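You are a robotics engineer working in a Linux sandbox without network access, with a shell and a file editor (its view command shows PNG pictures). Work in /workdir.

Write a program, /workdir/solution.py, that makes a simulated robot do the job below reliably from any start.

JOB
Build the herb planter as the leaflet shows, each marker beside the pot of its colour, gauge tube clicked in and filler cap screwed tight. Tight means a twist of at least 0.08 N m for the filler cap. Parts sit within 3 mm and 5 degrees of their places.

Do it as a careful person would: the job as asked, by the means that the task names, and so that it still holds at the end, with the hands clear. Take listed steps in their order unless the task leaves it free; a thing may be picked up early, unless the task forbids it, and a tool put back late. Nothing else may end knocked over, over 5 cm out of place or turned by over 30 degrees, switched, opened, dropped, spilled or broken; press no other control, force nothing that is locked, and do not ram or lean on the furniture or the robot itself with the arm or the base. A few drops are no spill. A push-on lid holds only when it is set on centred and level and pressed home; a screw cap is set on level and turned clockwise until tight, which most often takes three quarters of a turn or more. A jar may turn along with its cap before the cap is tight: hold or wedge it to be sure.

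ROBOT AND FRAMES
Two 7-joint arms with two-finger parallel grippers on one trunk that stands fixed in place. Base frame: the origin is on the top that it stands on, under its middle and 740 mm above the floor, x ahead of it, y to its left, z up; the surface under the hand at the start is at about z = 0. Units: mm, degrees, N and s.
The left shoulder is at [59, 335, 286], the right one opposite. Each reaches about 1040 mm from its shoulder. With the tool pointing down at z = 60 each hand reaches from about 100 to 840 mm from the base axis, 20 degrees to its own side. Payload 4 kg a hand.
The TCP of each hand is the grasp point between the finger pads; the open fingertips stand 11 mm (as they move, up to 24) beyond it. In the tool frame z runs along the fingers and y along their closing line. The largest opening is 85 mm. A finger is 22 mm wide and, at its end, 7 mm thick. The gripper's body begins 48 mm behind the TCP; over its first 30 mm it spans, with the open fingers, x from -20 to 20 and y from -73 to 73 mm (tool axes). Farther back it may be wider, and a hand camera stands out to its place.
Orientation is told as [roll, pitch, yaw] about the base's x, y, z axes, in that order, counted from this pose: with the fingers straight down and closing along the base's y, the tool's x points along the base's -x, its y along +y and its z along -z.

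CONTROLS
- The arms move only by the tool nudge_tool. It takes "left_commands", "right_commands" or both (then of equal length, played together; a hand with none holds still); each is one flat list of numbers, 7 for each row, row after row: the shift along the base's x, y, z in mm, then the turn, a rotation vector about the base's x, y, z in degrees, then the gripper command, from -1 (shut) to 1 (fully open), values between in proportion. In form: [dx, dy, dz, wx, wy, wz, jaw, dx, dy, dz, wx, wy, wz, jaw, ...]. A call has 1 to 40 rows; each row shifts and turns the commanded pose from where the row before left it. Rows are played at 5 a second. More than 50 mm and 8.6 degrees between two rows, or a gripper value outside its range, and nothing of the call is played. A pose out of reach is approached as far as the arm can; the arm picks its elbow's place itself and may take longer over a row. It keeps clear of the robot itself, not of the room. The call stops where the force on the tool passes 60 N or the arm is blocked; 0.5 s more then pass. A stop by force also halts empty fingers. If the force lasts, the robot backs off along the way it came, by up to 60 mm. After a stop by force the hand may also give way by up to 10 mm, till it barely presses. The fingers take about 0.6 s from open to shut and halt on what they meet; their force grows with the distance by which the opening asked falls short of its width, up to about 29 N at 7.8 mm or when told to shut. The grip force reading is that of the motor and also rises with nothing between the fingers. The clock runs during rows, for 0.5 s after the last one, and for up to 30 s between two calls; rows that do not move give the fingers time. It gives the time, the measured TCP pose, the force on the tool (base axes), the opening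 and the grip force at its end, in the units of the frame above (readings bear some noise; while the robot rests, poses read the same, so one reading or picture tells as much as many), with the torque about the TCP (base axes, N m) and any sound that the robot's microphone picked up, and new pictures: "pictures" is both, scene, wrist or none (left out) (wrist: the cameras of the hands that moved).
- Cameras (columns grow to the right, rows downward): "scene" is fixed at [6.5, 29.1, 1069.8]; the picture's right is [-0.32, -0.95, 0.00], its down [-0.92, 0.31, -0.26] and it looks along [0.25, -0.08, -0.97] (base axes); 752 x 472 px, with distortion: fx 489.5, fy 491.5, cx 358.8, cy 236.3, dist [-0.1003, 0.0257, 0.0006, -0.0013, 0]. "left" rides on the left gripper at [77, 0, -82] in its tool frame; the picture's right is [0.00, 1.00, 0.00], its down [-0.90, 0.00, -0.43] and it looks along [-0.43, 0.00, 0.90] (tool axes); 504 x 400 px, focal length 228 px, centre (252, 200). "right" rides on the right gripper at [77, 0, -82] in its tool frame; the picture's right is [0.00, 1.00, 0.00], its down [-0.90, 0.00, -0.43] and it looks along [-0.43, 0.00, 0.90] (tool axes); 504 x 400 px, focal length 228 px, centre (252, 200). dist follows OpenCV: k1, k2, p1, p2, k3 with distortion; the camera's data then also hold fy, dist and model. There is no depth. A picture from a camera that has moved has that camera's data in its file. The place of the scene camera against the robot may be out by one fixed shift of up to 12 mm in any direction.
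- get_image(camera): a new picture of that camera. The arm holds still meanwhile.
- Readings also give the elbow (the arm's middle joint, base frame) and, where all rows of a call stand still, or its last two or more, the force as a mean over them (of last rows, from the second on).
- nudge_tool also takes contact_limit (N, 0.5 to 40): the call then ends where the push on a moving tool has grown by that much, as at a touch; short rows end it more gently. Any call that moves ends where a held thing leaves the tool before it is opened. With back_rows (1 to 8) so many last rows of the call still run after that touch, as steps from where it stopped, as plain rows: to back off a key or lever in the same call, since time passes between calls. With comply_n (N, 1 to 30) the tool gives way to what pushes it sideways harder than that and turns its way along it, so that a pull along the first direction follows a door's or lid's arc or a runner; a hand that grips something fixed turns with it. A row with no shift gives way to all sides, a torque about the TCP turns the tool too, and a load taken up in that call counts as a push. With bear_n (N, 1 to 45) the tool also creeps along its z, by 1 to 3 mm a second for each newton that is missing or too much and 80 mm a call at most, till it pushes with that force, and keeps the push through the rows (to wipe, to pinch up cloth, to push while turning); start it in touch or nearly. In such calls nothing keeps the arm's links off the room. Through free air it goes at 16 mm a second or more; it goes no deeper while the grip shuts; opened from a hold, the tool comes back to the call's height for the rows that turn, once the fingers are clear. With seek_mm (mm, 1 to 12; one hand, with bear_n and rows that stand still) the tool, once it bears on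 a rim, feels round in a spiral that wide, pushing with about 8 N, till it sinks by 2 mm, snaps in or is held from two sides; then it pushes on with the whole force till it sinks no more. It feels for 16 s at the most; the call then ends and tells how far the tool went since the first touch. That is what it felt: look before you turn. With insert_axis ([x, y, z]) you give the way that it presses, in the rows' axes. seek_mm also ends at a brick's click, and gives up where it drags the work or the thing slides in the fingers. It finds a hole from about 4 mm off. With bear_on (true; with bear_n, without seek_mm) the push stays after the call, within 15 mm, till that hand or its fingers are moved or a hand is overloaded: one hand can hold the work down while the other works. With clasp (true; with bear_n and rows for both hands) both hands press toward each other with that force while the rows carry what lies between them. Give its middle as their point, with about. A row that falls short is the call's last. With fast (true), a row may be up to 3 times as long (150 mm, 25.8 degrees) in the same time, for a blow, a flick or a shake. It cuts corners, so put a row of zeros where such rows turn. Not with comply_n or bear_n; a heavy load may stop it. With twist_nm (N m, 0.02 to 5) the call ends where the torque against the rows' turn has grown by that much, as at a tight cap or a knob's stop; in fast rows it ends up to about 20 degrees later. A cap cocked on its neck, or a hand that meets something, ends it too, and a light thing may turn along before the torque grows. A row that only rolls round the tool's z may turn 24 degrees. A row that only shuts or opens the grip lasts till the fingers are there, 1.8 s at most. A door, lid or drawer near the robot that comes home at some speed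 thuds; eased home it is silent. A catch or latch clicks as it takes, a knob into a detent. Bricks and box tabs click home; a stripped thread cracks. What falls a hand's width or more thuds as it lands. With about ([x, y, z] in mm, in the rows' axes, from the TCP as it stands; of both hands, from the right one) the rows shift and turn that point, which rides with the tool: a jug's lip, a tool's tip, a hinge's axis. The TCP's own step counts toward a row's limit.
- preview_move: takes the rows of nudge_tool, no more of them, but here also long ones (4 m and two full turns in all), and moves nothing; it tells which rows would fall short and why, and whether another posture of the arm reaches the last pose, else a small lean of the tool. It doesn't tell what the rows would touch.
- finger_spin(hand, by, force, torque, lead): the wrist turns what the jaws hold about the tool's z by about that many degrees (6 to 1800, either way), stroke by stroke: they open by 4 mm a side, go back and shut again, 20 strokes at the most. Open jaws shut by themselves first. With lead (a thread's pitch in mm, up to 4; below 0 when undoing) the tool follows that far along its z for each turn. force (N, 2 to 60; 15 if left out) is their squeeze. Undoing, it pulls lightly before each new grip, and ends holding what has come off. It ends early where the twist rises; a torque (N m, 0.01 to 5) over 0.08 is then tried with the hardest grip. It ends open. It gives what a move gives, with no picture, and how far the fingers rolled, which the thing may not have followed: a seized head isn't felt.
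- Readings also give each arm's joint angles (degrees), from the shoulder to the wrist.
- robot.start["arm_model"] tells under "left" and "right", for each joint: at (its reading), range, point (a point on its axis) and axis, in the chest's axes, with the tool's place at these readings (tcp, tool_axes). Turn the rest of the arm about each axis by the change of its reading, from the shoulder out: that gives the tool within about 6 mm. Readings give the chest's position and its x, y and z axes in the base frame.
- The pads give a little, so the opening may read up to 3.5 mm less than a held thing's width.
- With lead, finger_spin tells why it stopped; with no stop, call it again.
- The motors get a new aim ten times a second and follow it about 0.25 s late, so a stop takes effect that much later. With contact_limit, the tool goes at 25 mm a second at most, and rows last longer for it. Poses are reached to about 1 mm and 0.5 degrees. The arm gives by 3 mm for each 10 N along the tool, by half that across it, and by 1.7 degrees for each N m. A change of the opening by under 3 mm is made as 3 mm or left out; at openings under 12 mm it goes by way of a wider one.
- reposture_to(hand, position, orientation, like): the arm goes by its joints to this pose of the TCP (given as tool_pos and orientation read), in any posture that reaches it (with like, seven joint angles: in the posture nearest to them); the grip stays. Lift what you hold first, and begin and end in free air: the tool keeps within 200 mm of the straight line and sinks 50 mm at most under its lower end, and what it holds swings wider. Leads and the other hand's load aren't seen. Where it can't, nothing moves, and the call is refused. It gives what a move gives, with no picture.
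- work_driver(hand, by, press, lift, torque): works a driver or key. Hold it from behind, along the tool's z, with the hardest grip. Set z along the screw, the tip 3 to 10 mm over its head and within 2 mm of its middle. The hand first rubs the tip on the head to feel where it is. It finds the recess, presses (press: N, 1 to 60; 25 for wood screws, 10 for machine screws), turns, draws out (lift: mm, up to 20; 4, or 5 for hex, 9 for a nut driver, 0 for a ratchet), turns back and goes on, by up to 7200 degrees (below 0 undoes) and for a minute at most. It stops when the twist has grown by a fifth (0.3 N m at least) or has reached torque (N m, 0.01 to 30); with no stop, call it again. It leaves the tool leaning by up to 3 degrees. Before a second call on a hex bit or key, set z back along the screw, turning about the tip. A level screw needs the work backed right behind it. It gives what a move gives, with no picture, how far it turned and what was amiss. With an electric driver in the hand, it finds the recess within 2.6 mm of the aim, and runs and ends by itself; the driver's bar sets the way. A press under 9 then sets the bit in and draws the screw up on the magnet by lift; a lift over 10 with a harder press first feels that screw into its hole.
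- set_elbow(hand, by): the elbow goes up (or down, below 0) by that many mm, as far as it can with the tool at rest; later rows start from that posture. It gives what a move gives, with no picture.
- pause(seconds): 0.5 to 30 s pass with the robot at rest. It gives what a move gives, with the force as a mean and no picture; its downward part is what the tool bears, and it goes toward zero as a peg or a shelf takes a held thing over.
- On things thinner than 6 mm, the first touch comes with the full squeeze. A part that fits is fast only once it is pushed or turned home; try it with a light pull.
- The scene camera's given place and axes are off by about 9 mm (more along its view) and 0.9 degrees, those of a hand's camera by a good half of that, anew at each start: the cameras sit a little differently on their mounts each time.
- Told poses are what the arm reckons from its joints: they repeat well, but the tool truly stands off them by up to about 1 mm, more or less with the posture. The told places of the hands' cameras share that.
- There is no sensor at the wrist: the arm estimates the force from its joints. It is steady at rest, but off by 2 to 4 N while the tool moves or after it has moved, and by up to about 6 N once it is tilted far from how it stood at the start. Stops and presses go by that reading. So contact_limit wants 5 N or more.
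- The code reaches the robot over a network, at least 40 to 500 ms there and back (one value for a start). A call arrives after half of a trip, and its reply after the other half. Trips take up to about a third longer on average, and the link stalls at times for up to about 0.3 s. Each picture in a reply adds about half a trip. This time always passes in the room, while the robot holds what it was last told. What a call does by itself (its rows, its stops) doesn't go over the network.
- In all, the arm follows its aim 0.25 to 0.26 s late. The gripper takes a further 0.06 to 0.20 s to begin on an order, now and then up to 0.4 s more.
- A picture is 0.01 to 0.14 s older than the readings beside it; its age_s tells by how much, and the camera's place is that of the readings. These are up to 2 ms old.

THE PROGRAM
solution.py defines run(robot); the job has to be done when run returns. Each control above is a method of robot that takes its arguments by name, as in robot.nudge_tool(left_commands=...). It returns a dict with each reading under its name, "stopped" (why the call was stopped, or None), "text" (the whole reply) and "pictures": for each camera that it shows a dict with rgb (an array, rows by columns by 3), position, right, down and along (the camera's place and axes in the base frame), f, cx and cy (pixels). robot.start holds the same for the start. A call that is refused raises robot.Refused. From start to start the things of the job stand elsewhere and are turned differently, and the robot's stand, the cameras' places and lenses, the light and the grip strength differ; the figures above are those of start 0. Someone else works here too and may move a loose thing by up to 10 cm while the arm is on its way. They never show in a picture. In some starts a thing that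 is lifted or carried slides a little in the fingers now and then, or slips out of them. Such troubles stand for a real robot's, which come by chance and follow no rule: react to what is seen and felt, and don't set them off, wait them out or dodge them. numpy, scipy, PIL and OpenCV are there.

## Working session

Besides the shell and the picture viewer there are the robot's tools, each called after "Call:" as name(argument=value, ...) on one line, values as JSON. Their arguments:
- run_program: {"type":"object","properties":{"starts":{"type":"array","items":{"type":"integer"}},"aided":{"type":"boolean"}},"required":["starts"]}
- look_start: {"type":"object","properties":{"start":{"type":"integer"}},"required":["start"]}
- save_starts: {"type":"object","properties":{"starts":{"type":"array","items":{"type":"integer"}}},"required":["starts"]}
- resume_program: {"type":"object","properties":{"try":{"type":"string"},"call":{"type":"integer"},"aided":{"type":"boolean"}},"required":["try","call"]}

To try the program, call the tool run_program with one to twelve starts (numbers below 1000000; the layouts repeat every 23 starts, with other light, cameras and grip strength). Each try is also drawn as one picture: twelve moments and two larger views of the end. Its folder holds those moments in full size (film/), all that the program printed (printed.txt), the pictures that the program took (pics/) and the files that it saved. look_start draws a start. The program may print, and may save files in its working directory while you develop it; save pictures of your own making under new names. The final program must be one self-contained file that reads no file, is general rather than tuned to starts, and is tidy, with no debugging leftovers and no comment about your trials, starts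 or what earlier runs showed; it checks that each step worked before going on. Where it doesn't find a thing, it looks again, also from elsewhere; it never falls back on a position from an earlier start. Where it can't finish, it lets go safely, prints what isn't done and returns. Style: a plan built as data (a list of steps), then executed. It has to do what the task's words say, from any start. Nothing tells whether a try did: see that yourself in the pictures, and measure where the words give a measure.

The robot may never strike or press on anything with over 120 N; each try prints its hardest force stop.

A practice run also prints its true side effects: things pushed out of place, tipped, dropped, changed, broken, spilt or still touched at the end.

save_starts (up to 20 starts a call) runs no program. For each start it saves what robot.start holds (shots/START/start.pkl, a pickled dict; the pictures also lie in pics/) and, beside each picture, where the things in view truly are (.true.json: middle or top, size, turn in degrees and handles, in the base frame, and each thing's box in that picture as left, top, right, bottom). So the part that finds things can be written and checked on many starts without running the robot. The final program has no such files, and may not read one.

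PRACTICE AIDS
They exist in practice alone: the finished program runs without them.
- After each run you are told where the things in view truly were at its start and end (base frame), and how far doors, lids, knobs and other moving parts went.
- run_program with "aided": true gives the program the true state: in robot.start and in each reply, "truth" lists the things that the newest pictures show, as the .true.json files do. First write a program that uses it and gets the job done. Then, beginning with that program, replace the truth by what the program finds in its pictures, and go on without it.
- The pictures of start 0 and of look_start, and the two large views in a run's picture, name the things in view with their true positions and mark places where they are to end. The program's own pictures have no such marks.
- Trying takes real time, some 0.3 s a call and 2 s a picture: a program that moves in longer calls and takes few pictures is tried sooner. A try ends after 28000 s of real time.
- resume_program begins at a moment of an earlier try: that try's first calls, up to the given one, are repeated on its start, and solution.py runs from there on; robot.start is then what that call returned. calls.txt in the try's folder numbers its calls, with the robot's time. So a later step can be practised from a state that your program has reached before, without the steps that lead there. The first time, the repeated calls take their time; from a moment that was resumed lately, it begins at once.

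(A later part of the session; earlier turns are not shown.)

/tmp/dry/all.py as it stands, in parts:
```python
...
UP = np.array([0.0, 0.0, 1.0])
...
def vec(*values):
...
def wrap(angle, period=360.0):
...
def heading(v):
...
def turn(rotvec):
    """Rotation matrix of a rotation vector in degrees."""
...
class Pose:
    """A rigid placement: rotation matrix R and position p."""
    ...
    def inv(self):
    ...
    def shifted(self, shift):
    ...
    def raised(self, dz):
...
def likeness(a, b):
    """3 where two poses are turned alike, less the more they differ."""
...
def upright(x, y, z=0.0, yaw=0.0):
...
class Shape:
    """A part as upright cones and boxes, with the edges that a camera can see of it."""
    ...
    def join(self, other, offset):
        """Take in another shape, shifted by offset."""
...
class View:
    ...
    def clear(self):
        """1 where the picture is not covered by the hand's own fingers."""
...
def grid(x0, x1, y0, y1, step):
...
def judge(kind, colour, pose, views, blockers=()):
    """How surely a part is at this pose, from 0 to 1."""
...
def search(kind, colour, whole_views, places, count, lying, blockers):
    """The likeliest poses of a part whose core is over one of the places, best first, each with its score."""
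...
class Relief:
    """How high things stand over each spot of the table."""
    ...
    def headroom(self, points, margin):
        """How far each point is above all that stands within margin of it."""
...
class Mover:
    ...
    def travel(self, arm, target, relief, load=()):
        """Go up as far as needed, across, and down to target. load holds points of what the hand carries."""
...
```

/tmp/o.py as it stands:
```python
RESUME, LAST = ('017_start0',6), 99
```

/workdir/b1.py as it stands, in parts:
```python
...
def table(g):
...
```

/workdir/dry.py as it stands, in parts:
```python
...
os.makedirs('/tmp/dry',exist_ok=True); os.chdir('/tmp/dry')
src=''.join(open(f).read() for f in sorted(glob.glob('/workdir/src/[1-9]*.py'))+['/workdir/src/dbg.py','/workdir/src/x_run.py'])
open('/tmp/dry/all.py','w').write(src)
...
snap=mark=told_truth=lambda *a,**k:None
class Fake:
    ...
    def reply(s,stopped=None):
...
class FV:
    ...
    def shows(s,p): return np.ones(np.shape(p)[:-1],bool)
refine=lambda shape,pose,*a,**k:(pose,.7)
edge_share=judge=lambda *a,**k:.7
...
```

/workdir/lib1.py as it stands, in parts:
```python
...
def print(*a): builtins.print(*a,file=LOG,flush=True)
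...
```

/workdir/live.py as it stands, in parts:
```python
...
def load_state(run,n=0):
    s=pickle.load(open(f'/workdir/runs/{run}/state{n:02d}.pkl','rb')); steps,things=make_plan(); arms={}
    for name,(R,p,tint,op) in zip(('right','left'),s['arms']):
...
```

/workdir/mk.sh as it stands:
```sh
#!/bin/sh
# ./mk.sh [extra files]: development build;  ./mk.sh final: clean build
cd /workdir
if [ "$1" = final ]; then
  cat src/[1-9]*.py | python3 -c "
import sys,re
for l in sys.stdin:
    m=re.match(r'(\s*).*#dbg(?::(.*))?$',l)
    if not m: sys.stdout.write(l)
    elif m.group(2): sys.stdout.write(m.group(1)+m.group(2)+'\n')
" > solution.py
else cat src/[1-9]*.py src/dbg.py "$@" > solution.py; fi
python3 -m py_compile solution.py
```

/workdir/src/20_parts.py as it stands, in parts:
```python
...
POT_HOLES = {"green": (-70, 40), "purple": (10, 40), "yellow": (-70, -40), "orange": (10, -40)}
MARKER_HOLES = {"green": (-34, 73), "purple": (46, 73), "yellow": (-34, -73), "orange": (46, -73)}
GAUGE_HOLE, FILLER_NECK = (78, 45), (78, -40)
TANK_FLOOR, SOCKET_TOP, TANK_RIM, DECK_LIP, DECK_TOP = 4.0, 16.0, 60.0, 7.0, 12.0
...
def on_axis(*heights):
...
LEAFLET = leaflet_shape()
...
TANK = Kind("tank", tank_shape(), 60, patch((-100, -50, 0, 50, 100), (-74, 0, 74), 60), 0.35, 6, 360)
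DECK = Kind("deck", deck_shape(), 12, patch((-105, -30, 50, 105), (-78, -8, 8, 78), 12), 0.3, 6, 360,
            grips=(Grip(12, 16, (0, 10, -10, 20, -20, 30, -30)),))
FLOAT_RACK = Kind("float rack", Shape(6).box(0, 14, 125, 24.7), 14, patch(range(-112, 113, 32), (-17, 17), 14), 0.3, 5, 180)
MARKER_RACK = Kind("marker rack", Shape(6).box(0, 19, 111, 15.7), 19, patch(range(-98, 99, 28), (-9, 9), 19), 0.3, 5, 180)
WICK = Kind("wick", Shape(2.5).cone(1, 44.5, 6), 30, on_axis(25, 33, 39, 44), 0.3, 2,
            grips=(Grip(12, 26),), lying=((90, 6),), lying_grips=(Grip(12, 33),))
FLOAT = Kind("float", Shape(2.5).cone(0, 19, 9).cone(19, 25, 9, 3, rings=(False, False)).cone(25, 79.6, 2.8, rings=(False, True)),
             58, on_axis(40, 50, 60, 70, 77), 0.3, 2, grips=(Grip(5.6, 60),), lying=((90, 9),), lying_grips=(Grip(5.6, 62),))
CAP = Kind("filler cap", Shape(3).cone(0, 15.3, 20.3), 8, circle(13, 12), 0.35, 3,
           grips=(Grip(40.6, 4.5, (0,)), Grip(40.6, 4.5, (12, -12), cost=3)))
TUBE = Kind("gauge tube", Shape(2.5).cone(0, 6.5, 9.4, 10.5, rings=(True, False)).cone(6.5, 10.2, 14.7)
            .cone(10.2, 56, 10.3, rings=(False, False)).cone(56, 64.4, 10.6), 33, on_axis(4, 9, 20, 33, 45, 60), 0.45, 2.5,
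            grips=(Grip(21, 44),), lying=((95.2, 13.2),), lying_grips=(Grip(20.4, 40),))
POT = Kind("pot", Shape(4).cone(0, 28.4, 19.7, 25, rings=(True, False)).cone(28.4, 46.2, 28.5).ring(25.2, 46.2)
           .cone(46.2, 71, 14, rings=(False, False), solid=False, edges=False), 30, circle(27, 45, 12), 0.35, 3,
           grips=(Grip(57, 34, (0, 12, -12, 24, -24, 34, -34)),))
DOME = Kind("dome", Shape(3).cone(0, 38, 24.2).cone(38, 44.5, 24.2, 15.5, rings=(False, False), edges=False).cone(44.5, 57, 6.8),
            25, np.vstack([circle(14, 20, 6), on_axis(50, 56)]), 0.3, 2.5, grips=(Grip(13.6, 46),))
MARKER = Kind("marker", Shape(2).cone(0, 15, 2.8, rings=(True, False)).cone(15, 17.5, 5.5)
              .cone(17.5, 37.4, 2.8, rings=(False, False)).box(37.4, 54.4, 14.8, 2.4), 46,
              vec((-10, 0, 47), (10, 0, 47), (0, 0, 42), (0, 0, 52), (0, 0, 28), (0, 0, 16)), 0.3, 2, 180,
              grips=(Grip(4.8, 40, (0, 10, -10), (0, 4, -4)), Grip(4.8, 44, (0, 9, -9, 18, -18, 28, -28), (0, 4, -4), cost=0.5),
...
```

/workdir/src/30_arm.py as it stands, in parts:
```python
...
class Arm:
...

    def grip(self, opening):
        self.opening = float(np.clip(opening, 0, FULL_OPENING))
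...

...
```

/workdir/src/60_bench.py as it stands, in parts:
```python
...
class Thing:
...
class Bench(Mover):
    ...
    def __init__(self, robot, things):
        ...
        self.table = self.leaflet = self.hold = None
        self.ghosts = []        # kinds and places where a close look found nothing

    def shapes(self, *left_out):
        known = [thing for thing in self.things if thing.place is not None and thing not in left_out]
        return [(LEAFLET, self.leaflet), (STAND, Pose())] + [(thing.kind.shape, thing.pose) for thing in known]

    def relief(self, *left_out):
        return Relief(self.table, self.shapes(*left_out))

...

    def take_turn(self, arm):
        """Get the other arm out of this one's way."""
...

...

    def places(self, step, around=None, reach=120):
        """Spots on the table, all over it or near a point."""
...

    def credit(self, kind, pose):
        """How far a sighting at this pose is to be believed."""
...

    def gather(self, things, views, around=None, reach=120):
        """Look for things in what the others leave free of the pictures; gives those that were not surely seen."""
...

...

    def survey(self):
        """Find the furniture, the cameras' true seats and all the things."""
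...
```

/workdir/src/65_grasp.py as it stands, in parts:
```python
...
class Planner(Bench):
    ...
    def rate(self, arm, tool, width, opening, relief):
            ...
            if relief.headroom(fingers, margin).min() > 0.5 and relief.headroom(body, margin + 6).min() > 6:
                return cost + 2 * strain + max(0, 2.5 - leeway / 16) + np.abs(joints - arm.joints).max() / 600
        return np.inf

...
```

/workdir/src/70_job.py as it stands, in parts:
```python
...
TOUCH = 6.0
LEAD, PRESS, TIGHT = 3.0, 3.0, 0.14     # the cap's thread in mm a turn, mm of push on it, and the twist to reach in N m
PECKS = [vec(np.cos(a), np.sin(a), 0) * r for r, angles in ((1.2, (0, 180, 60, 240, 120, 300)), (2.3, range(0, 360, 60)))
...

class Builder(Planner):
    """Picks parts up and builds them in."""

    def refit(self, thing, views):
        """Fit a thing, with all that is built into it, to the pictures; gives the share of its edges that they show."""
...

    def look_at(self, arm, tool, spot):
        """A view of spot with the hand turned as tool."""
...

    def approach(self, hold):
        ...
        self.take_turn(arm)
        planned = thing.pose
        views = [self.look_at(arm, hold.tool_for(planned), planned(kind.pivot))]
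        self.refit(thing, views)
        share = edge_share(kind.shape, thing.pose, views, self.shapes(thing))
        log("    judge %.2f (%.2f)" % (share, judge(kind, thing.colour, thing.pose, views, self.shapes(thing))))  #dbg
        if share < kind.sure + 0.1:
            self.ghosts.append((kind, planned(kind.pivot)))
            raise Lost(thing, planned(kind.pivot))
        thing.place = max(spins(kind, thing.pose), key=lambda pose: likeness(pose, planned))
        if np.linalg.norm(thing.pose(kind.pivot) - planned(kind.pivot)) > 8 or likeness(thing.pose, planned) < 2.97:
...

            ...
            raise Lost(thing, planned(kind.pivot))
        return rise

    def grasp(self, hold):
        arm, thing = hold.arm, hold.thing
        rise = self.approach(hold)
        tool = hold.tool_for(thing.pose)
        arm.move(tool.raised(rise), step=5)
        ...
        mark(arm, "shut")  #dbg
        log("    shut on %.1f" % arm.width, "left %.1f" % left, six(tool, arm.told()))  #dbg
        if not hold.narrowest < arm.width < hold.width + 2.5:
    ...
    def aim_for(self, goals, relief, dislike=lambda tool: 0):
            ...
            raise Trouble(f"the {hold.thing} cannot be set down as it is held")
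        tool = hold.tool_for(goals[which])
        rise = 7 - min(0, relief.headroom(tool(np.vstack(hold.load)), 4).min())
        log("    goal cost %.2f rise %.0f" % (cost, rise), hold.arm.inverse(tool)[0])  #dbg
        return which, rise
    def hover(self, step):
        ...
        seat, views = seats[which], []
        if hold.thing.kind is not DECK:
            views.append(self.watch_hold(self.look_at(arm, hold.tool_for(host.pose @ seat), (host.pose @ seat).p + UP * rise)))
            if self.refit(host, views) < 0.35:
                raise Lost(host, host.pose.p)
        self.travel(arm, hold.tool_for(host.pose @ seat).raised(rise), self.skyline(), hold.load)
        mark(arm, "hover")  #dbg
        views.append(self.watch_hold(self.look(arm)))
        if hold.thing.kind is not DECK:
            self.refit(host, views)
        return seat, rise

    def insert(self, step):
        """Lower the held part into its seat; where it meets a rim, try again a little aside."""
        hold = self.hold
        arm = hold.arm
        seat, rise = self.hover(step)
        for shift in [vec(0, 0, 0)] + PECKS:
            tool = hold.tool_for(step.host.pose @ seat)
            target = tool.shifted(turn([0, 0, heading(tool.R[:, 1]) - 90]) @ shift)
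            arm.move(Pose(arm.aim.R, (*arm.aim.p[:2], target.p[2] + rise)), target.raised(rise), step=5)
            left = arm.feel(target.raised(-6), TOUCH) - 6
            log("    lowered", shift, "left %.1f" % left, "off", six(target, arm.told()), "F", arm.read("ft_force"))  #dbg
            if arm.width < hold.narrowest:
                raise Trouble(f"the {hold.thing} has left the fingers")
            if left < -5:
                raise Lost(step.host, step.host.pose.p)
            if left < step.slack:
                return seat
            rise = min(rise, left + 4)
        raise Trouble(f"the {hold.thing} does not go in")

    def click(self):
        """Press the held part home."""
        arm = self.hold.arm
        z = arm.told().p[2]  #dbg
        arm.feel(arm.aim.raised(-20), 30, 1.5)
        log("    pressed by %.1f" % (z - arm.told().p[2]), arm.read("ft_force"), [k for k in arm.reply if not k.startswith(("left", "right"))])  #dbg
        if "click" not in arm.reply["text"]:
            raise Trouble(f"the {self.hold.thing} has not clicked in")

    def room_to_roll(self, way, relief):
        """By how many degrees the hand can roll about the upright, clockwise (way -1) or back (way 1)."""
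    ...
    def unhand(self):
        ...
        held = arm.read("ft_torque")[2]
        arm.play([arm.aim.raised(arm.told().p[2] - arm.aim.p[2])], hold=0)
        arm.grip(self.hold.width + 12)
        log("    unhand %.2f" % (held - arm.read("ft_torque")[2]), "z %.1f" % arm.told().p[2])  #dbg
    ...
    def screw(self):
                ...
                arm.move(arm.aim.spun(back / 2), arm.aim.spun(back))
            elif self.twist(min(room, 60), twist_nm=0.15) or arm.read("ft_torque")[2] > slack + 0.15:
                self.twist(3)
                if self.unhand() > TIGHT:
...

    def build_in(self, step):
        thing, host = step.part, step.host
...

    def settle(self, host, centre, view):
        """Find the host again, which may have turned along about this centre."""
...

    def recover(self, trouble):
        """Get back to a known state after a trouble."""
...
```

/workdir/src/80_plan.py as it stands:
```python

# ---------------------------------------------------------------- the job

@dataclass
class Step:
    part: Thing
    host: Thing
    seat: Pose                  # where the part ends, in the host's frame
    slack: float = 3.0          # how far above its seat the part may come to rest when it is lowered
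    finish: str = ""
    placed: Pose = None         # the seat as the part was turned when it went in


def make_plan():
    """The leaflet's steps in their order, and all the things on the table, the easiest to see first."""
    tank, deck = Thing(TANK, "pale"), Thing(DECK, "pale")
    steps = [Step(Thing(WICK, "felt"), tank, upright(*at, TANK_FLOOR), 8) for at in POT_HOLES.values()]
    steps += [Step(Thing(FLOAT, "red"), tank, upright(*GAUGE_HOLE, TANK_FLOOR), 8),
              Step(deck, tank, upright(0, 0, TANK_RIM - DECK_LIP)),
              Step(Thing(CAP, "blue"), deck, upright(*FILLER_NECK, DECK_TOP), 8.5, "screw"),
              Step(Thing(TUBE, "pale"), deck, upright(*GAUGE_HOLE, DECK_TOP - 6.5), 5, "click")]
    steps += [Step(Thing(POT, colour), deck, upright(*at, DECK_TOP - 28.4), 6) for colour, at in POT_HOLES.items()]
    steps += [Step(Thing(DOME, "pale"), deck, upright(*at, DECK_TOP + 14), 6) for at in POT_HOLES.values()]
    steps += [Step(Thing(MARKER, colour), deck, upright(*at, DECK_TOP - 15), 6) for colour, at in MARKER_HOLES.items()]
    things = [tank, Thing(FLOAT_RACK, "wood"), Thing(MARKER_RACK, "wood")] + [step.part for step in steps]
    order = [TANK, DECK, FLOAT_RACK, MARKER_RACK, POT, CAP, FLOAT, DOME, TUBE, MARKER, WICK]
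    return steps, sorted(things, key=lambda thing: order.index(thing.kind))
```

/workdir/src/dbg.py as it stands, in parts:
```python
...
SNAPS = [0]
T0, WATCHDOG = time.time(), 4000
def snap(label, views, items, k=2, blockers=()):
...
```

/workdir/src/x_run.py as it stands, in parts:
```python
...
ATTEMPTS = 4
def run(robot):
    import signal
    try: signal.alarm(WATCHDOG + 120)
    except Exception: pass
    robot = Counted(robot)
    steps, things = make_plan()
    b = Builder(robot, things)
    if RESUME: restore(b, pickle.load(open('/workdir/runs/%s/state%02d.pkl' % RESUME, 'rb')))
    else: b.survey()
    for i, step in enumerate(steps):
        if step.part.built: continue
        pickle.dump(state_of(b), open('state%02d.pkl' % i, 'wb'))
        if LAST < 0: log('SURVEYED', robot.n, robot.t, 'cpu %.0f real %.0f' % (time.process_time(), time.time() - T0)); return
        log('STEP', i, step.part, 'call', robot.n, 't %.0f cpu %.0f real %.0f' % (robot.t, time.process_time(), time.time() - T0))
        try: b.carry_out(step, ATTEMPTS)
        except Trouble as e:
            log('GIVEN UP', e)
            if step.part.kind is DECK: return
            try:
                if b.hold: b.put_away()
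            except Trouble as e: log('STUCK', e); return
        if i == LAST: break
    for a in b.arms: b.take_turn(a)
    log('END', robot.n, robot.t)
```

```bash
cd /workdir && grep -h "refit tank" runs/017_start*/log.txt | awk '{print $3,$5}' | sort | uniq -c | head -12 | tr '\n' ';'; python3 - <<'E'
def sub(f, a, b, n=1):
    s=open(f).read(); assert s.count(a)>=1, (f,a); open(f,'w').write(s.replace(a,b) if n==0 else s.replace(a,b,n))
def cut(f, a, b, new):
    s=open(f).read(); i=s.index(a); j=s.index(b,i) if b else len(s); open(f,'w').write(s[:i]+new+s[j:])
f='src/60_bench.py'
sub(f,'''    def relief(self, *left_out):''','''    def parts_of(self, host):
        return [thing for thing in self.things if thing.host is host]

    def relief(self, *left_out):''')
sub(f,'''    def take_turn(self, arm):''','''    def arm_for(self, spot):
        """The hand that is best placed to look at a spot."""
        return min(self.arms, key=lambda arm: (bool(self.load(arm)), abs(np.linalg.norm((spot - arm.shoulder)[:2]) - 450)))

    def take_turn(self, arm):''')
cut(f,'    def places(self, step','    def credit(','''    def places(self, thing, around, floor):
        """Spots where a thing may rest: on the floor of another thing, or on the table, near a point or all over it."""
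        if floor:
            return floor.pose(grid(-108, 108, -82, 82, thing.kind.step) + UP * (DECK_TOP if floor.kind is DECK else TANK_FLOOR))
        spots = self.table(grid(-395, 395, -590, 590, thing.kind.step)) + UP * (thing.built and thing.pose.p[2])
        return spots if around is None else spots[np.linalg.norm((spots - around)[:, :2], axis=1) < 220]

''')
cut(f,'    def gather(self','    def survey(','''    def sightings(self, group, views, around, floor, lying):
        """Poses at which like things show in what the other things leave free of the pictures, each with its score."""
        first = group[0]
        kind, racks = first.kind, [thing for thing in self.things if thing.kind in (FLOAT_RACK, MARKER_RACK)]
        others = self.shapes(*group, *self.parts_of(first), *racks * (first not in racks), *self.things[:2] * bool(floor))
        furniture = Relief(self.table, [(LEAFLET, self.leaflet)])
        found = search(kind, first.colour, views, self.places(first, around, floor), len(group), lying, others)
        return [(score * self.credit(kind, pose), pose) for score, pose in found
                if furniture.headroom(pose(on_axis(0, kind.core)), 0).min() > -12]

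    def gather(self, things, views, around=None, floors=(None,)):
        """Look for things in the pictures; gives those that were not surely seen."""
        doubtful = []
        for (kind, _), group in itertools.groupby(things, lambda thing: (thing.kind, thing.colour)):
            group = list(group)
            for lying in (False, True)[kind in (TUBE, MARKER):1 + bool(kind.lying)]:
                found = sorted((entry for floor in floors for entry in self.sightings(group, views, around, floor, lying)),
                               key=lambda entry: -entry[0])
                if sum(score > kind.sure for score, _ in found) >= len(group):
                    break
            for view in views:
                view.cache.clear()
            log("   gather", group[0], ' | '.join('%.2f %s %.0f %.0f' % (s, p.p, p.yaw, p.tilt) for s, p in found[:len(group) + 1]))  #dbg
            for thing, (score, pose) in zip(group, found + [(0, None)] * len(group)):
                if score > kind.sure or (thing.place is None and score > 0.6 * kind.sure):
                    thing.place = pose
                if score <= kind.sure:
                    doubtful.append(thing)
        return doubtful

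    def hunt(self, thing, around, fallen=False):
        """Look for a thing near a point, then from other sides, then all over the table; tells if it was surely seen."""
        tank, deck = self.things[:2]
        floors = (None, deck if deck.built else tank)[:1 + (fallen and thing is not deck)]
        arm, spot, views, used = self.arm_for(around), around * (1, 1, 0), [], []
        for distance in (300, 230, 300, 230):
            views += self.visit(arm, spot, distance, lambda yaw: sum(max(0, 120 - abs(wrap(yaw - other))) for other in used) / 20)
            used.append(heading(arm.aim.R[:, 1]) - 90)
            if len(views) > 1 and not self.gather([thing], views, spot, floors):
                snap("hunt_%s" % thing, views[-2:], [(thing.kind.shape, thing.pose)])  #dbg
                return True
        for stagger in (1, -1):
            views += self.sweep(stagger)
            if not self.gather([thing], views, None, floors):
                return True
        return False

''')
f='src/30_arm.py'
sub(f,'''    def grip(self, opening):''','''    def relax(self):
        """Press no more: the commanded height follows the tool's."""
        self.play([self.aim.raised(self.told().p[2] - self.aim.p[2])], hold=0)

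    def grip(self, opening):''')
f='src/65_grasp.py'
sub(f,'''                return cost + 2 * strain + max(0, 2.5 - leeway / 16) + np.abs(joints - arm.joints).max() / 600
''','''                cost += 2 * sum(arm is other and likeness(tool, pose) > 2.97 and np.linalg.norm(tool.p - pose.p) < 15
                                for other, pose in self.failures)
                return cost + 2 * strain + max(0, 2.5 - leeway / 16) + np.abs(joints - arm.joints).max() / 600
''')
sub('src/60_bench.py','''        self.ghosts = []        # kinds and places where a close look found nothing
''','''        self.ghosts = []        # kinds and places where a close look found nothing
        self.failures = []      # arms and tool poses with which something went wrong
        self.attempt = None     # the arm and the tool pose now being tried
''')
f='src/70_job.py'
cut(f,'LEAD, PRESS','class Builder','''LEAD, PRESS, TIGHT = 3.0, 4.0, 0.22     # the cap's thread in mm a turn, mm of push on it, and the twist to reach in N m
PECKS = [vec(np.cos(a), np.sin(a), 0) * r for r, count in ((0, 1), (1.2, 6), (2.3, 8), (3.5, 12))
         for a in sorted(np.arange(count) * 2 * np.pi / count, key=lambda a: abs(np.sin(a)))]


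''')
cut(f,'    def refit(self','    def look_at(','''    def assembly(self, thing):
        """The shape of a thing with all that is built into it, and the other things, which may hide it."""
        parts, shape = [part for part in self.parts_of(thing) if part.kind is not TANK], Shape()
        for part in [thing, *parts]:
            shape.join(part.kind.shape, part.place.p * (part is not thing))
        return shape, self.shapes(thing, *parts)

    def refit(self, thing, views):
        """Fit a thing to the pictures; gives the share of its edges that the newest of them shows."""
        kind, (shape, others) = thing.kind, self.assembly(thing)
        spread = (3, 3, 1.5, kind.askew, kind.askew, 3 if kind.period or thing.pose.tilt > 30 else 0)
        was = thing.place  #dbg
        thing.place = refine(shape, thing.pose, views, spread, blockers=others, pivot=kind.pivot)[0]
        log("    refit", thing, len(views), "share %.2f" % edge_share(shape, thing.pose, views[-1:], others), "moved", six(was, thing.place), "z %.1f" % thing.place.p[2])  #dbg
        snap("refit_%s" % thing, views[-1:], [(shape, thing.place)], blockers=others)  #dbg
        return edge_share(shape, thing.pose, views[-1:], others)

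''')
cut(f,'        planned = thing.pose\n','        thing.place = max(spins','''        planned = thing.pose
        views = [self.look_at(arm, hold.tool_for(planned), planned(kind.pivot))]
        if self.refit(thing, views) < kind.sure + 0.1:
            self.ghosts.append((kind, planned(kind.pivot)))
            raise Lost(thing, planned(kind.pivot))
        if thing.colour in POT_HOLES: log("    colours", ["%s %.2f" % (c, judge(kind, c, thing.pose, views, self.shapes(thing))) for c in POT_HOLES])  #dbg
''')
cut(f,'        self.refit(thing, views)\n        share = edge_share(kind.shape, thing.pose, views[-1:]','        return rise','''        if self.refit(thing, views) < 0.25:
            raise Lost(thing, planned(kind.pivot))
        told_truth(self.robot, thing.pose(kind.pivot), thing.pose)  #dbg
''')
sub(f,'''        rise = self.approach(hold)
''','''        self.attempt = arm, hold.tool_for(thing.pose)
        rise = self.approach(hold)
''')
sub(f,'''log("    shut on %.1f" % arm.width, "left''','''log("    shut on %.1f" % arm.width, arm.read("grip_force"), "left''')
sub(f,'''        tool = hold.tool_for(goals[which])
        rise = 7''','''        tool = hold.tool_for(goals[which])
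        self.attempt = hold.arm, tool
        rise = 7''')
cut(f,'        if hold.thing.kind is not DECK:\n            views.append(self.watch_hold(self.look_at','    def room_to_roll','''        if hold.thing.kind is not DECK:
            views.append(self.watch_hold(self.look_at(arm, hold.tool_for(host.pose @ seat), (host.pose @ seat).p + UP * rise)))
            if self.refit(host, views) < 0.42:
                raise Lost(host, host.pose.p)
            log("    empty", self.is_seated(step, views))  #dbg
        self.travel(arm, hold.tool_for(host.pose @ seat).raised(rise), self.skyline(), hold.load)
        mark(arm, "hover")  #dbg
        views.append(self.watch_hold(self.look(arm)))
        if hold.thing.kind is not DECK and self.refit(host, views) < 0.3:
            raise Lost(host, host.pose.p)
        return seat, rise

    def insert(self, step):
        """Lower the held part into its seat; where it meets a rim, try again a little aside."""
        hold = self.hold
        arm = hold.arm
        seat, rise = self.hover(step)
        tool = hold.tool_for(step.host.pose @ seat)
        axes = turn([0, 0, heading(tool.R[:, 1]) - 90])
        log("    foot seen off by", axes.T @ ((tool @ self.fit_in_hand(hold, hold.seen, self.look(arm), (4, 3, 2, 1.5, 1.5))[0]).p - (tool @ hold.inside).p))  #dbg
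        for shift in PECKS:
            target = tool.shifted(axes @ shift)
            arm.move(Pose(arm.aim.R, (*arm.aim.p[:2], target.p[2] + rise)), target.raised(rise), step=5)
            left = arm.feel(target.raised(-6), TOUCH) - 6
            log("    lowered", shift, "left %.1f" % left, "off", axes.T @ (arm.told().p - target.p), "F", arm.read("ft_force"))  #dbg
            if arm.width < hold.narrowest:
                raise Trouble(f"the {hold.thing} has left the fingers")
            if left < -5:
                break
            if left < step.slack:
                return
            rise = min(rise, left + 4)
        raise Lost(step.host, step.host.pose.p)

    def click(self):
        """Press the held part down, harder and harder, until it is heard to snap in."""
        arm = self.hold.arm
        start, slack = arm.told().p[2], arm.read("ft_force")[2]
        for _ in range(9):
            if "snap" in str(arm.reply.get("heard")) or arm.read("ft_force")[2] > slack + 34:
                break
            arm.play(arm.path([arm.aim.raised(-4)], 2), hold=2)
            log("    pressed by %.1f" % (start - arm.told().p[2]), arm.read("ft_force"), arm.reply.get("heard"))  #dbg
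        heard = "snap" in str(arm.reply.get("heard"))
        arm.relax()
        if not (heard or self.hold.level and start - arm.told().p[2] < 1.5):
            raise Trouble(f"the {self.hold.thing} has not clicked in")

''')
sub(f,'''        arm.play([arm.aim.raised(arm.told().p[2] - arm.aim.p[2])], hold=0)
''','''        arm.relax()
''')
sub(f,'''twist_nm=0.15) or arm.read("ft_torque")[2] > slack + 0.15:
                self.twist(3)''','''twist_nm=0.2) or arm.read("ft_torque")[2] > slack + TIGHT:
                self.twist(4)''')
cut(f,'    def build_in(self','    def settle(','''    def look_over(self, host):
        """Views of the tank or the deck from all round, to which it is fitted anew."""
        views = self.circle_round(self.arm_for(host.pose.p), host.pose)
        if not views or self.refit(host, views) < 0.3:
            raise Lost(host, host.pose.p)
        return views

    def is_seated(self, step, views):
        """Whether the pictures show a step's part where it belongs."""
        kind, others, goal = step.part.kind, self.shapes(step.part), step.goal
        pose = refine(kind.shape, goal, views, (2,) * 6, blockers=others, pivot=kind.pivot)[0]
        log("    check", step.part, len(views), "share %.2f judge %.2f" % (edge_share(kind.shape, pose, views, others), judge(kind, step.part.colour, pose, views, others)), six(goal, pose))  #dbg
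        return (edge_share(kind.shape, pose, views, others) > 0.33 and likeness(pose, goal) > 2.992
                and np.linalg.norm(pose(kind.pivot) - goal(kind.pivot)) < 3)

    def confirm(self, step, views):
        """Make sure that a part is in its seat; one that turns up elsewhere has to be built in again."""
        thing, host = step.part, step.host
        if not (views and self.is_seated(step, views) or self.is_seated(step, self.look_over(host))):
            thing.host, thing.place, thing.built = None, step.goal, False
            if self.hunt(thing, step.goal.p, fallen=True) and np.linalg.norm(thing.pose.p - step.goal.p) > 4:
                step.placed = False
                raise Trouble(f"the {thing} is not in its seat")
            print(f"The {thing} was felt to go in, but the pictures do not bear that out.")
            log("  UNCONFIRMED", thing)  #dbg
        told_truth(self.robot, step.goal.p, host.pose)  #dbg
        snap("after_%s" % thing, views, [(thing.kind.shape, step.goal)], blockers=self.shapes(thing))  #dbg
        if thing.kind is DECK:
            thing.place, host.host, host.place = step.goal, thing, step.seat.inv()
        else:
            thing.host, thing.place = host, step.seat
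        thing.built = True

    def build_in(self, step):
        """Go on with a step from wherever it stands."""
        thing, views = step.part, []
        if not step.placed:
            if self.hold is None:
                self.fetch(step)
            self.insert(step)
            step.placed = True
        elif step.finish and not thing.built:
            holds = self.holds(thing, thing.pose, self.relief(thing))
            if not holds:
                raise Trouble(f"the {thing} cannot be reached in its place")
            self.grasp(holds[0][1])
        if self.hold:
            try:
                if step.finish:
                    getattr(self, step.finish)()
            finally:
                views.append(self.release())
                thing.place = step.goal
            if step.finish == "screw":
                self.settle(step.host, step.goal.p, views[0])
        self.confirm(step, views)

''')
cut(f,'    def recover(self',None,'''    def recover(self, step, trouble):
        """Get back to a known state after a trouble."""
        hold, thing = self.hold, step.part
        if hold and hold.arm.grip(0) < hold.narrowest:
            self.hold, self.fell_at = None, hold.arm.told().p
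            log("  DROPPED at", self.fell_at)  #dbg
            if np.linalg.norm((self.fell_at - step.goal.p)[:2]) < 50 and self.is_seated(step, self.look_over(step.host)):
                thing.place, step.placed = step.goal, True
            return
        if not isinstance(trouble, Lost):
            self.failures += [self.attempt] * bool(self.attempt)
        elif trouble.thing is thing and step.placed:
            thing.place = step.goal
        else:
            self.hunt(trouble.thing, trouble.around, fallen=trouble.thing.pose.p[2] > 30 and not trouble.thing.built)
        if hold:
            hold.troubles += 1
            if hold.troubles > 1:
                self.put_away()

    def carry_out(self, step, attempts=10):
        """Do a step, mending what goes wrong on the way."""
        thing, trouble = step.part, None
        for _ in range(attempts):
            try:
                if trouble:
                    self.recover(step, trouble)
                if self.hold is None and thing.place is None:
                    self.hunt(thing, self.table.p if self.fell_at is None else self.fell_at, self.fell_at is not None)
                    if thing.place is None:
                        raise Trouble(f"the {thing} is nowhere to be seen")
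                self.fell_at = None
                return self.build_in(step)
            except (Trouble, self.robot.Refused) as new:
                log("  TROUBLE", new)  #dbg
                trouble = new
        raise Trouble(str(trouble))

    def inspect(self, steps):
        """Look over what these steps have built, and go back to any part that is not seen in its seat."""
        try:
            views = self.look_over(steps[0].host)
        except Trouble:
            views = []
        for step in steps:
            if not (views and self.is_seated(step, views)):
                self.carry_out(step)

    def leave(self):
        """Set down what is still held and take the hands away."""
        if self.hold:
            try:
                self.put_away()
            except Trouble:
                if self.hold:
                    self.hold.arm.feel(self.hold.arm.aim.raised(-self.hold.arm.aim.p[2]), TOUCH)
                    self.release()
        for arm in self.arms:
            self.take_turn(arm)
''')
sub('src/60_bench.py','''        self.attempt = None ''','''        self.fell_at = None     # where the hand was when it lost the part now in work
        self.attempt = None ''')
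open('src/80_plan.py','w').write('''

# ---------------------------------------------------------------- the job

@dataclass
class Step:
    part: Thing
    host: Thing
    seat: Pose                  # where the part ends, in the host's frame
    slack: float = 3.0          # how far above its seat the part may come to rest when it is lowered
    finish: str = ""
    placed: bool = False

    @property
    def goal(self):
        return self.host.pose @ self.seat


def make_plan():
    """The leaflet's steps in their order, in stages, and all the things on the table, the easiest to see first."""
    tank, deck = Thing(TANK, "pale"), Thing(DECK, "pale")
    inside = [Step(Thing(WICK, "felt"), tank, upright(*at, TANK_FLOOR), 8) for at in POT_HOLES.values()]
    inside += [Step(Thing(FLOAT, "red"), tank, upright(*GAUGE_HOLE, TANK_FLOOR), 8)]
    cover = [Step(deck, tank, upright(0, 0, TANK_RIM - DECK_LIP))]
    on_top = [Step(Thing(CAP, "blue"), deck, upright(*FILLER_NECK, DECK_TOP), 8, "screw"),
              Step(Thing(TUBE, "pale"), deck, upright(*GAUGE_HOLE, DECK_TOP - 6.5), 5, "click")]
    on_top += [Step(Thing(POT, colour), deck, upright(*at, DECK_TOP - 27.8), 6) for colour, at in POT_HOLES.items()]
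    on_top += [Step(Thing(DOME, "pale"), deck, upright(*at, DECK_TOP + 12), 3.5) for at in POT_HOLES.values()]
    on_top += [Step(Thing(MARKER, colour), deck, upright(*at, DECK_TOP - 15), 6) for colour, at in MARKER_HOLES.items()]
    things = [tank, Thing(FLOAT_RACK, "wood"), Thing(MARKER_RACK, "wood")] + [step.part for step in inside + cover + on_top]
    order = [TANK, DECK, FLOAT_RACK, MARKER_RACK, POT, CAP, FLOAT, DOME, TUBE, MARKER, WICK]
    return [inside, cover, on_top], sorted(things, key=lambda thing: order.index(thing.kind))
''')
open('src/90_run.py','w').write('''

def run(robot):
    stages, things = make_plan()
    builder = Builder(robot, things)
    try:
        builder.survey()
        for steps in stages:
            for step in steps:
                builder.carry_out(step)
            if len(steps) > 1:
                builder.inspect(steps)
    except (Trouble, robot.Refused) as trouble:
        print(f"Giving up: {trouble}.")
    try:
        if builder.table:
            builder.leave()
    except (Trouble, robot.Refused) as trouble:
        print(f"The hands could not be parked: {trouble}.")
    undone = [str(step.part) for steps in stages for step in steps if not step.part.built]
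    print(f"Not done: {', '.join(undone)}." if undone else "The planter is built.")
''')
f='src/x_run.py'
sub(f,"steps, things = make_plan()","stages, things = make_plan(); steps = sum(stages, [])")
sub(f,"        if step.part.built: continue\n","        if step.part.built: step.placed = True; continue\n")
sub(f,"        try: b.carry_out(step, ATTEMPTS)\n","""        try:
            b.carry_out(step, ATTEMPTS)
            if i in (4, 19): log('INSPECT'); b.inspect([s for s in stages[2 * (i > 4)] if s.part.built])
""")
sub(f,"    for a in b.arms: b.take_turn(a)\n","    b.leave()\n")
sub('src/dbg.py',"time.time(), 4000","time.time(), 3000")
sub('live.py',"steps,things=make_plan();","steps,things=make_plan(); steps=sum(steps,[]);")
E
cat dry.py; cat summ.py
```

```text
      1 1 0.58;      1 1 0.61;      1 1 0.62;      1 1 0.63;      1 1 0.65;      2 1 0.67;      1 1 0.69;      1 1 0.70;      1 1 0.71;      2 1 0.72;      3 1 0.74;      2 1 0.75;"""kinematic dry run: python3 dry.py RUN STATE  (no pictures; vision is taken as right)"""
import sys,os,pickle,time,glob,subprocess
os.makedirs('/tmp/dry',exist_ok=True); os.chdir('/tmp/dry')
src=''.join(open(f).read() for f in sorted(glob.glob('/workdir/src/[1-9]*.py'))+['/workdir/src/dbg.py','/workdir/src/x_run.py'])
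open('/tmp/dry/all.py','w').write(src)
exec(compile(src,'/tmp/dry/all.py','exec'))
snap=mark=told_truth=lambda *a,**k:None
class Fake:
    class Refused(Exception): pass
    def __init__(s):
        s.start={'t':0.}; s.t=0.; s.pose={}; s.w={'left':85.,'right':85.}; s.b=None; s.spun=0; s.worst=0
        s.kin={}
        for h in ('left','right'):
            a=object.__new__(Arm); a.side=1 if h=='left' else -1; a.shoulder=vec(60,330*a.side,285.7); a.signs=vec(-a.side,1,-a.side,1,-a.side,1,-a.side)
            s.kin[h]=a; s.pose[h]=a.forward(PARKED)[2]
        s.start=s.reply()
    def reply(s,stopped=None):
        r={'t':s.t,'stopped':stopped,'text':'left_ click','pictures':{},'sound':'a click'}
        for h,p in s.pose.items():
            q,st=s.kin[h].inverse(p); s.worst=max(s.worst,st)
            r.update({h+'_tool_pos':p.p.copy(),h+'_orientation':Rotation.from_matrix(p.R@TOOL_DOWN).as_euler('xyz',degrees=True),h+'_gripper_width':s.w[h],h+'_joint angles':q*s.kin[h].signs,h+'_ft_force':np.zeros(3),h+'_ft_torque':vec(0,0,0.5*(s.spun>=540 and s.w[h]<45))})
        return r
    def nudge_tool(s,left_commands=None,right_commands=None,**k):
        h='left' if left_commands else 'right'; rows=np.reshape(left_commands or right_commands,(-1,7)); assert 1<=len(rows)<=40
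        stopped=None
        for r in rows:
            assert np.linalg.norm(r[:3])<=50 and np.linalg.norm(r[3:6])<=8.6 and abs(r[6])<=1,r
            if 'twist_nm' in k:
                s.spun-=r[5]
                if s.spun>540: stopped='torque'; break
            if 'contact_limit' in k and s.floor is not None and s.pose[h].p[2]+r[2]<s.floor: s.pose[h]=Pose(s.pose[h].R,(*s.pose[h].p[:2],s.floor)); stopped='touch'; break
            s.pose[h]=Pose(turn(r[3:6])@s.pose[h].R,s.pose[h].p+r[:3]); s.t+=.2
        s.w[h]=max((rows[-1][6]+1)*42.5,s.width if rows[-1][6]<-.99 else 0); s.t+=.9
        return s.reply(stopped)
    def reposture_to(s,hand,position,orientation,like):
        q0=s.kin[hand].inverse(s.pose[hand])[0]
        s.pose[hand]=Pose(Rotation.from_euler('xyz',orientation,degrees=True).as_matrix()@TOOL_DOWN,position)
        s.t+=1.5+np.abs(s.kin[hand].inverse(s.pose[hand])[0]-q0).max()/19
        return s.reply()
    def pause(s,seconds): s.t+=seconds; return s.reply()
class FV:
    def __init__(s,arm): s.arm=arm; s.tool=arm.told()
    def without(s,*a): return s
    def shows(s,p): return np.ones(np.shape(p)[:-1],bool)
refine=lambda shape,pose,*a,**k:(pose,.7)
edge_share=judge=lambda *a,**k:.7
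Bench.look=lambda self,arm:FV(arm)
Bench.gather=lambda self,*a,**k:[]
_pick=Builder.grasp
def pick(self,hold): self.robot.r.width=hold.width; self.robot.r.floor=None; return _pick(self,hold)
Builder.grasp=pick
_feel=Arm.feel
def feel(self,target,force,step=3.): self.robot.r.floor=target.p[2]+6 if force==TOUCH else None; return _feel(self,target,force,step)
Arm.feel=feel
if __name__=='__main__':
  for arg in sys.argv[1:]:
    run_,_,n=arg.partition(':'); RESUME,LAST=(run_,int(n or 0)),99
    LOG=open('/tmp/dry/%s.txt'%run_,'w'); f=Fake(); t0=time.time(); run(f)
    L=open('/tmp/dry/%s.txt'%run_).read().split('\n')
    cost=[l.split()[-1][:3] for l in L if 'direct cost' in l]
    print(run_,'%.0fs'%(time.time()-t0),'sim %.0f'%f.t,'strain %.1f'%f.worst,L[-2][:60],' '.join(cost))
    for i,l in enumerate(L):
        if 'TROUBLE' in l or 'stand aside' in l: print('    ',[x for x in L[:i] if x.startswith('STEP')][-1].split('call')[0],l.strip())
"""python3 summ.py RUN...: one line per step"""
import sys,re,glob
for run in sys.argv[1:]:
  for d in sorted(glob.glob('/workdir/runs/%s*'%run)):
    T=open(d+'/log.txt').read(); print('==',d.split('/')[-1],T.strip().split('\n')[-1][:70])
    for blk in T.split('\nSTEP ')[1:]:
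        L=blk.split('\n'); g=lambda k:[l for l in L if l.strip().startswith(k)]
        f=lambda k,rx:'/'.join(re.search(rx,l).group(1) for l in g(k)[:7])
        print(' ',L[0].split(' call')[0][:16].ljust(16),''.join(l.strip()[0].upper()+re.search(r'lean (\d+)',l).group(1) for l in g('left at')+g('right at'))[:12].ljust(5),'look',f('judge',r'judge (\S+)'),f('share',r'share (\S+)'),'left',f('lowered',r'left (\S+)'),'x%d'%len(g('lowered')),
              'chk',' '.join(re.sub(r' +',' ',l.strip()[14:].split(' felt')[0]).replace('judge ','') for l in g('check')[-1:]),'T%d'%len(g('TROUBLE')) if g('TROUBLE') else '','SLID'*len(g('SLID')),'DROP'*len(g('DROPPED')))
```

```bash
cd /workdir && python3 - <<'E'
def sub(f, a, b, n=1):
    s=open(f).read(); assert s.count(a)>=1, (f,a); open(f,'w').write(s.replace(a,b) if n==0 else s.replace(a,b,n))
f='src/70_job.py'
sub(f,'''        elif trouble.thing is thing and step.placed:
            thing.place = step.goal
        else:
            self.hunt(trouble.thing, trouble.around, fallen=trouble.thing.pose.p[2] > 30 and not trouble.thing.built)
''','''        elif trouble.thing is thing and step.placed:
            self.look_over(step.host)
            thing.place = step.goal
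        else:
            self.hunt(trouble.thing, trouble.around, trouble.thing is thing and self.fell_at is not None)
''')
sub(f,'''        thing, trouble = step.part, None
''','''        thing, trouble, self.fell_at = step.part, None, None
''')
sub(f,'''                self.fell_at = None
                return''','''                return''')
sub(f,'''        start, slack = arm.told().p[2], arm.read("ft_force")[2]
''','''        start = arm.told().p[2]  #dbg
        slack = arm.read("ft_force")[2]
''')
sub(f,'''        if not (heard or self.hold.level and start - arm.told().p[2] < 1.5):
''','''        if not heard:
''')
sub('dry.py',"'sound':'a click'","'heard':'snap'*(s.t%3<1)")
sub('dry.py',"h+'_gripper_width':s.w[h],","h+'_gripper_width':s.w[h],h+'_grip_force':29,")
open('summ.py','w').write('''"""python3 summ.py RUN...: one line per step"""
import sys,re,glob
for run in sys.argv[1:]:
  for d in sorted(glob.glob('/workdir/runs/%s*'%run)):
    T=open(d+'/log.txt').read(); print('==',d.split('/')[-1],T.strip().split('\\n')[-1][:70])
    for blk in T.split('\\nSTEP ')[1:]:
        blk,_,ins=blk.partition('\\nINSPECT')
        L=blk.split('\\n'); g=lambda k:[l for l in L if l.strip().startswith(k)]
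        f=lambda k,rx,n=6:'/'.join(re.search(rx,l).group(1).replace('0.','.') for l in g(k)[:n])
        chk=g('check'); 
        print(' ',L[0].split(' call')[0][:10].ljust(10),''.join(l.strip()[0].upper()+re.search(r'lean (\\d+)',l).group(1) for l in g('left at')+g('right at'))[:12].ljust(3),f('refit',r'share (\\S+)'),'L',f('lowered',r'left (\\S+)',3),'x%d'%len(g('lowered')) if len(g('lowered'))>1 else '',
              'chk','/'.join(re.search(r'share (\\S+)',l).group(1)[1:] for l in chk[:5]),'T%d'%len(g('TROUBLE')) if g('TROUBLE') else '','SLID'*len(g('SLID')),'DROP'*len(g('DROPPED')),'UNCONF'*len(g('UNCONF')),'GIVEN'*len(g('GIVEN')))
        if ins: print('    inspect',' '.join(x[1:] for x in re.findall(r'check .* share (\\S+)',ins)),'T%d'%ins.count('TROUBLE'),'UNCONF'*ins.count('UNCONF'))
''')
E
timeout 500 python3 dry.py 017_start0 017_start2 015_start9; tail -3 /tmp/dry/017_start0.txt
```

```text
STEP 0 wick call 43 t 0 cpu 0 real 0
   direct cost 1.13
   right at [ 453.1 -386.7    1.6] lean 12 opening 32.0 [  0.3  37.4   0.  109.6  16.1  40.3  46.7]
Traceback (most recent call last):
  File "/workdir/dry.py", line 58, in <module>
    LOG=open('/tmp/dry/%s.txt'%run_,'w'); f=Fake(); t0=time.time(); run(f)
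                                                                    ~~~^^^
  File "/tmp/dry/all.py", line 1905, in run
    b.carry_out(step, ATTEMPTS)
    ~~~~~~~~~~~^^^^^^^^^^^^^^^^
  File "/tmp/dry/all.py", line 1752, in carry_out
    return self.build_in(step)
           ~~~~~~~~~~~~~^^^^^^
  File "/tmp/dry/all.py", line 1694, in build_in
    self.fetch(step)
    ~~~~~~~~~~^^^^^^
  File "/tmp/dry/all.py", line 1649, in fetch
    self.grasp(hold)
    ~~~~~~~~~~^^^^^^
  File "/workdir/dry.py", line 50, in pick
    def pick(self,hold): self.robot.r.width=hold.width; self.robot.r.floor=None; return _pick(self,hold)
                                                                                        ~~~~~^^^^^^^^^^^
  File "/tmp/dry/all.py", line 1437, in grasp
    rise = self.approach(hold)
  File "/tmp/dry/all.py", line 1414, in approach
    views = [self.look_at(arm, hold.tool_for(planned), planned(kind.pivot))]
             ~~~~~~~~~~~~^^^^^^^^^^^^^^^^^^^^^^^^^^^^^^^^^^^^^^^^^^^^^^^^^^
  File "/tmp/dry/all.py", line 1405, in look_at
    self.travel(arm, self.vantage(arm, tool, spot, relief, self.load(arm)), relief, self.load(arm))
    ~~~~~~~~~~~^^^^^^^^^^^^^^^^^^^^^^^^^^^^^^^^^^^^^^^^^^^^^^^^^^^^^^^^^^^^^^^^^^^^^^^^^^^^^^^^^^^^
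  File "/tmp/dry/all.py", line 965, in travel
    self.swing(arm, pose)
    ~~~~~~~~~~^^^^^^^^^^^
  File "/tmp/dry/all.py", line 943, in swing
    arm.swing(target)
    ~~~~~~~~~^^^^^^^^
  File "/tmp/dry/all.py", line 451, in swing
    self.reply = self.robot.reposture_to(hand=self.name, position=target.p.tolist(), orientation=orientation.tolist(),
                 ~~~~~~~~~~~~~~~~~~~~~~~^^^^^^^^^^^^^^^^^^^^^^^^^^^^^^^^^^^^^^^^^^^^^^^^^^^^^^^^^^^^^^^^^^^^^^^^^^^^^^
                                         like=(self.inverse(target)[0] * self.signs).tolist())
                                         ^^^^^^^^^^^^^^^^^^^^^^^^^^^^^^^^^^^^^^^^^^^^^^^^^^^^^
  File "/tmp/dry/all.py", line 1867, in call
    r = f(**k); s.t = r.get('t', s.t)
  File "/workdir/dry.py", line 39, in reposture_to
    return s.reply()
           ~~~~~~~^^
  File "/workdir/dry.py", line 18, in reply
    r={'t':s.t,'stopped':stopped,'text':'left_ click','pictures':{},'heard':'snap'*(s.t%3<1)}
                                                                            ~~~~~~^^~~~~~~~~
TypeError: can't multiply sequence by non-int of type 'numpy.bool'
```

```bash
cd /workdir && sed -i "s/'snap'\*(s.t%3<1)/'snap'*int(s.t%3<1)/" dry.py && timeout 500 python3 dry.py 017_start0 017_start2 015_start9; tail -3 /tmp/dry/017_start0.txt; echo 'RESUME, LAST = None, 99' > /tmp/o.py && ./mk.sh src/x_run.py /tmp/o.py
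```

```text
017_start0 23s sim 930 strain 0.7 END 389 930.023979892119 1.1 0.7 0.7 1.2 0.9 3.4 1.7 inf 2.5 0.1 3.0 0.8 2.0 0.5 0.0 0.8 0.5 1.7 1.5 1.5 1.3
     STEP 6 filler cap  TROUBLE the hand has no room to turn the filler cap
017_start2 28s sim 990 strain 1.3 END 404 990.2467970755677 1.1 2.0 1.2 1.1 1.1 inf 2.1 1.7 inf 2.0 0.7 3.5 0.7 1.9 2.1 1.6 0.7 0.5 7.0 3.6 1.8 1.4
     STEP 6 filler cap  TROUBLE the hand has no room to turn the filler cap
015_start9 25s sim 915 strain 0.8 END 370 915.2123692129547 1.9 0.5 1.9 2.0 0.5 3.2 1.7 inf 1.7 0.1 2.7 0.9 2.1 1.1 0.3 1.2 0.1 1.6 1.9 2.0 1.3
     STEP 6 filler cap  TROUBLE the hand has no room to turn the filler cap
    check yellow marker 4 share 0.70 judge 0.70 [0. 0. 0. 0. 0. 0.]
    check orange marker 4 share 0.70 judge 0.70 [0. 0. 0. 0. 0. 0.]
END 389 930.023979892119
```

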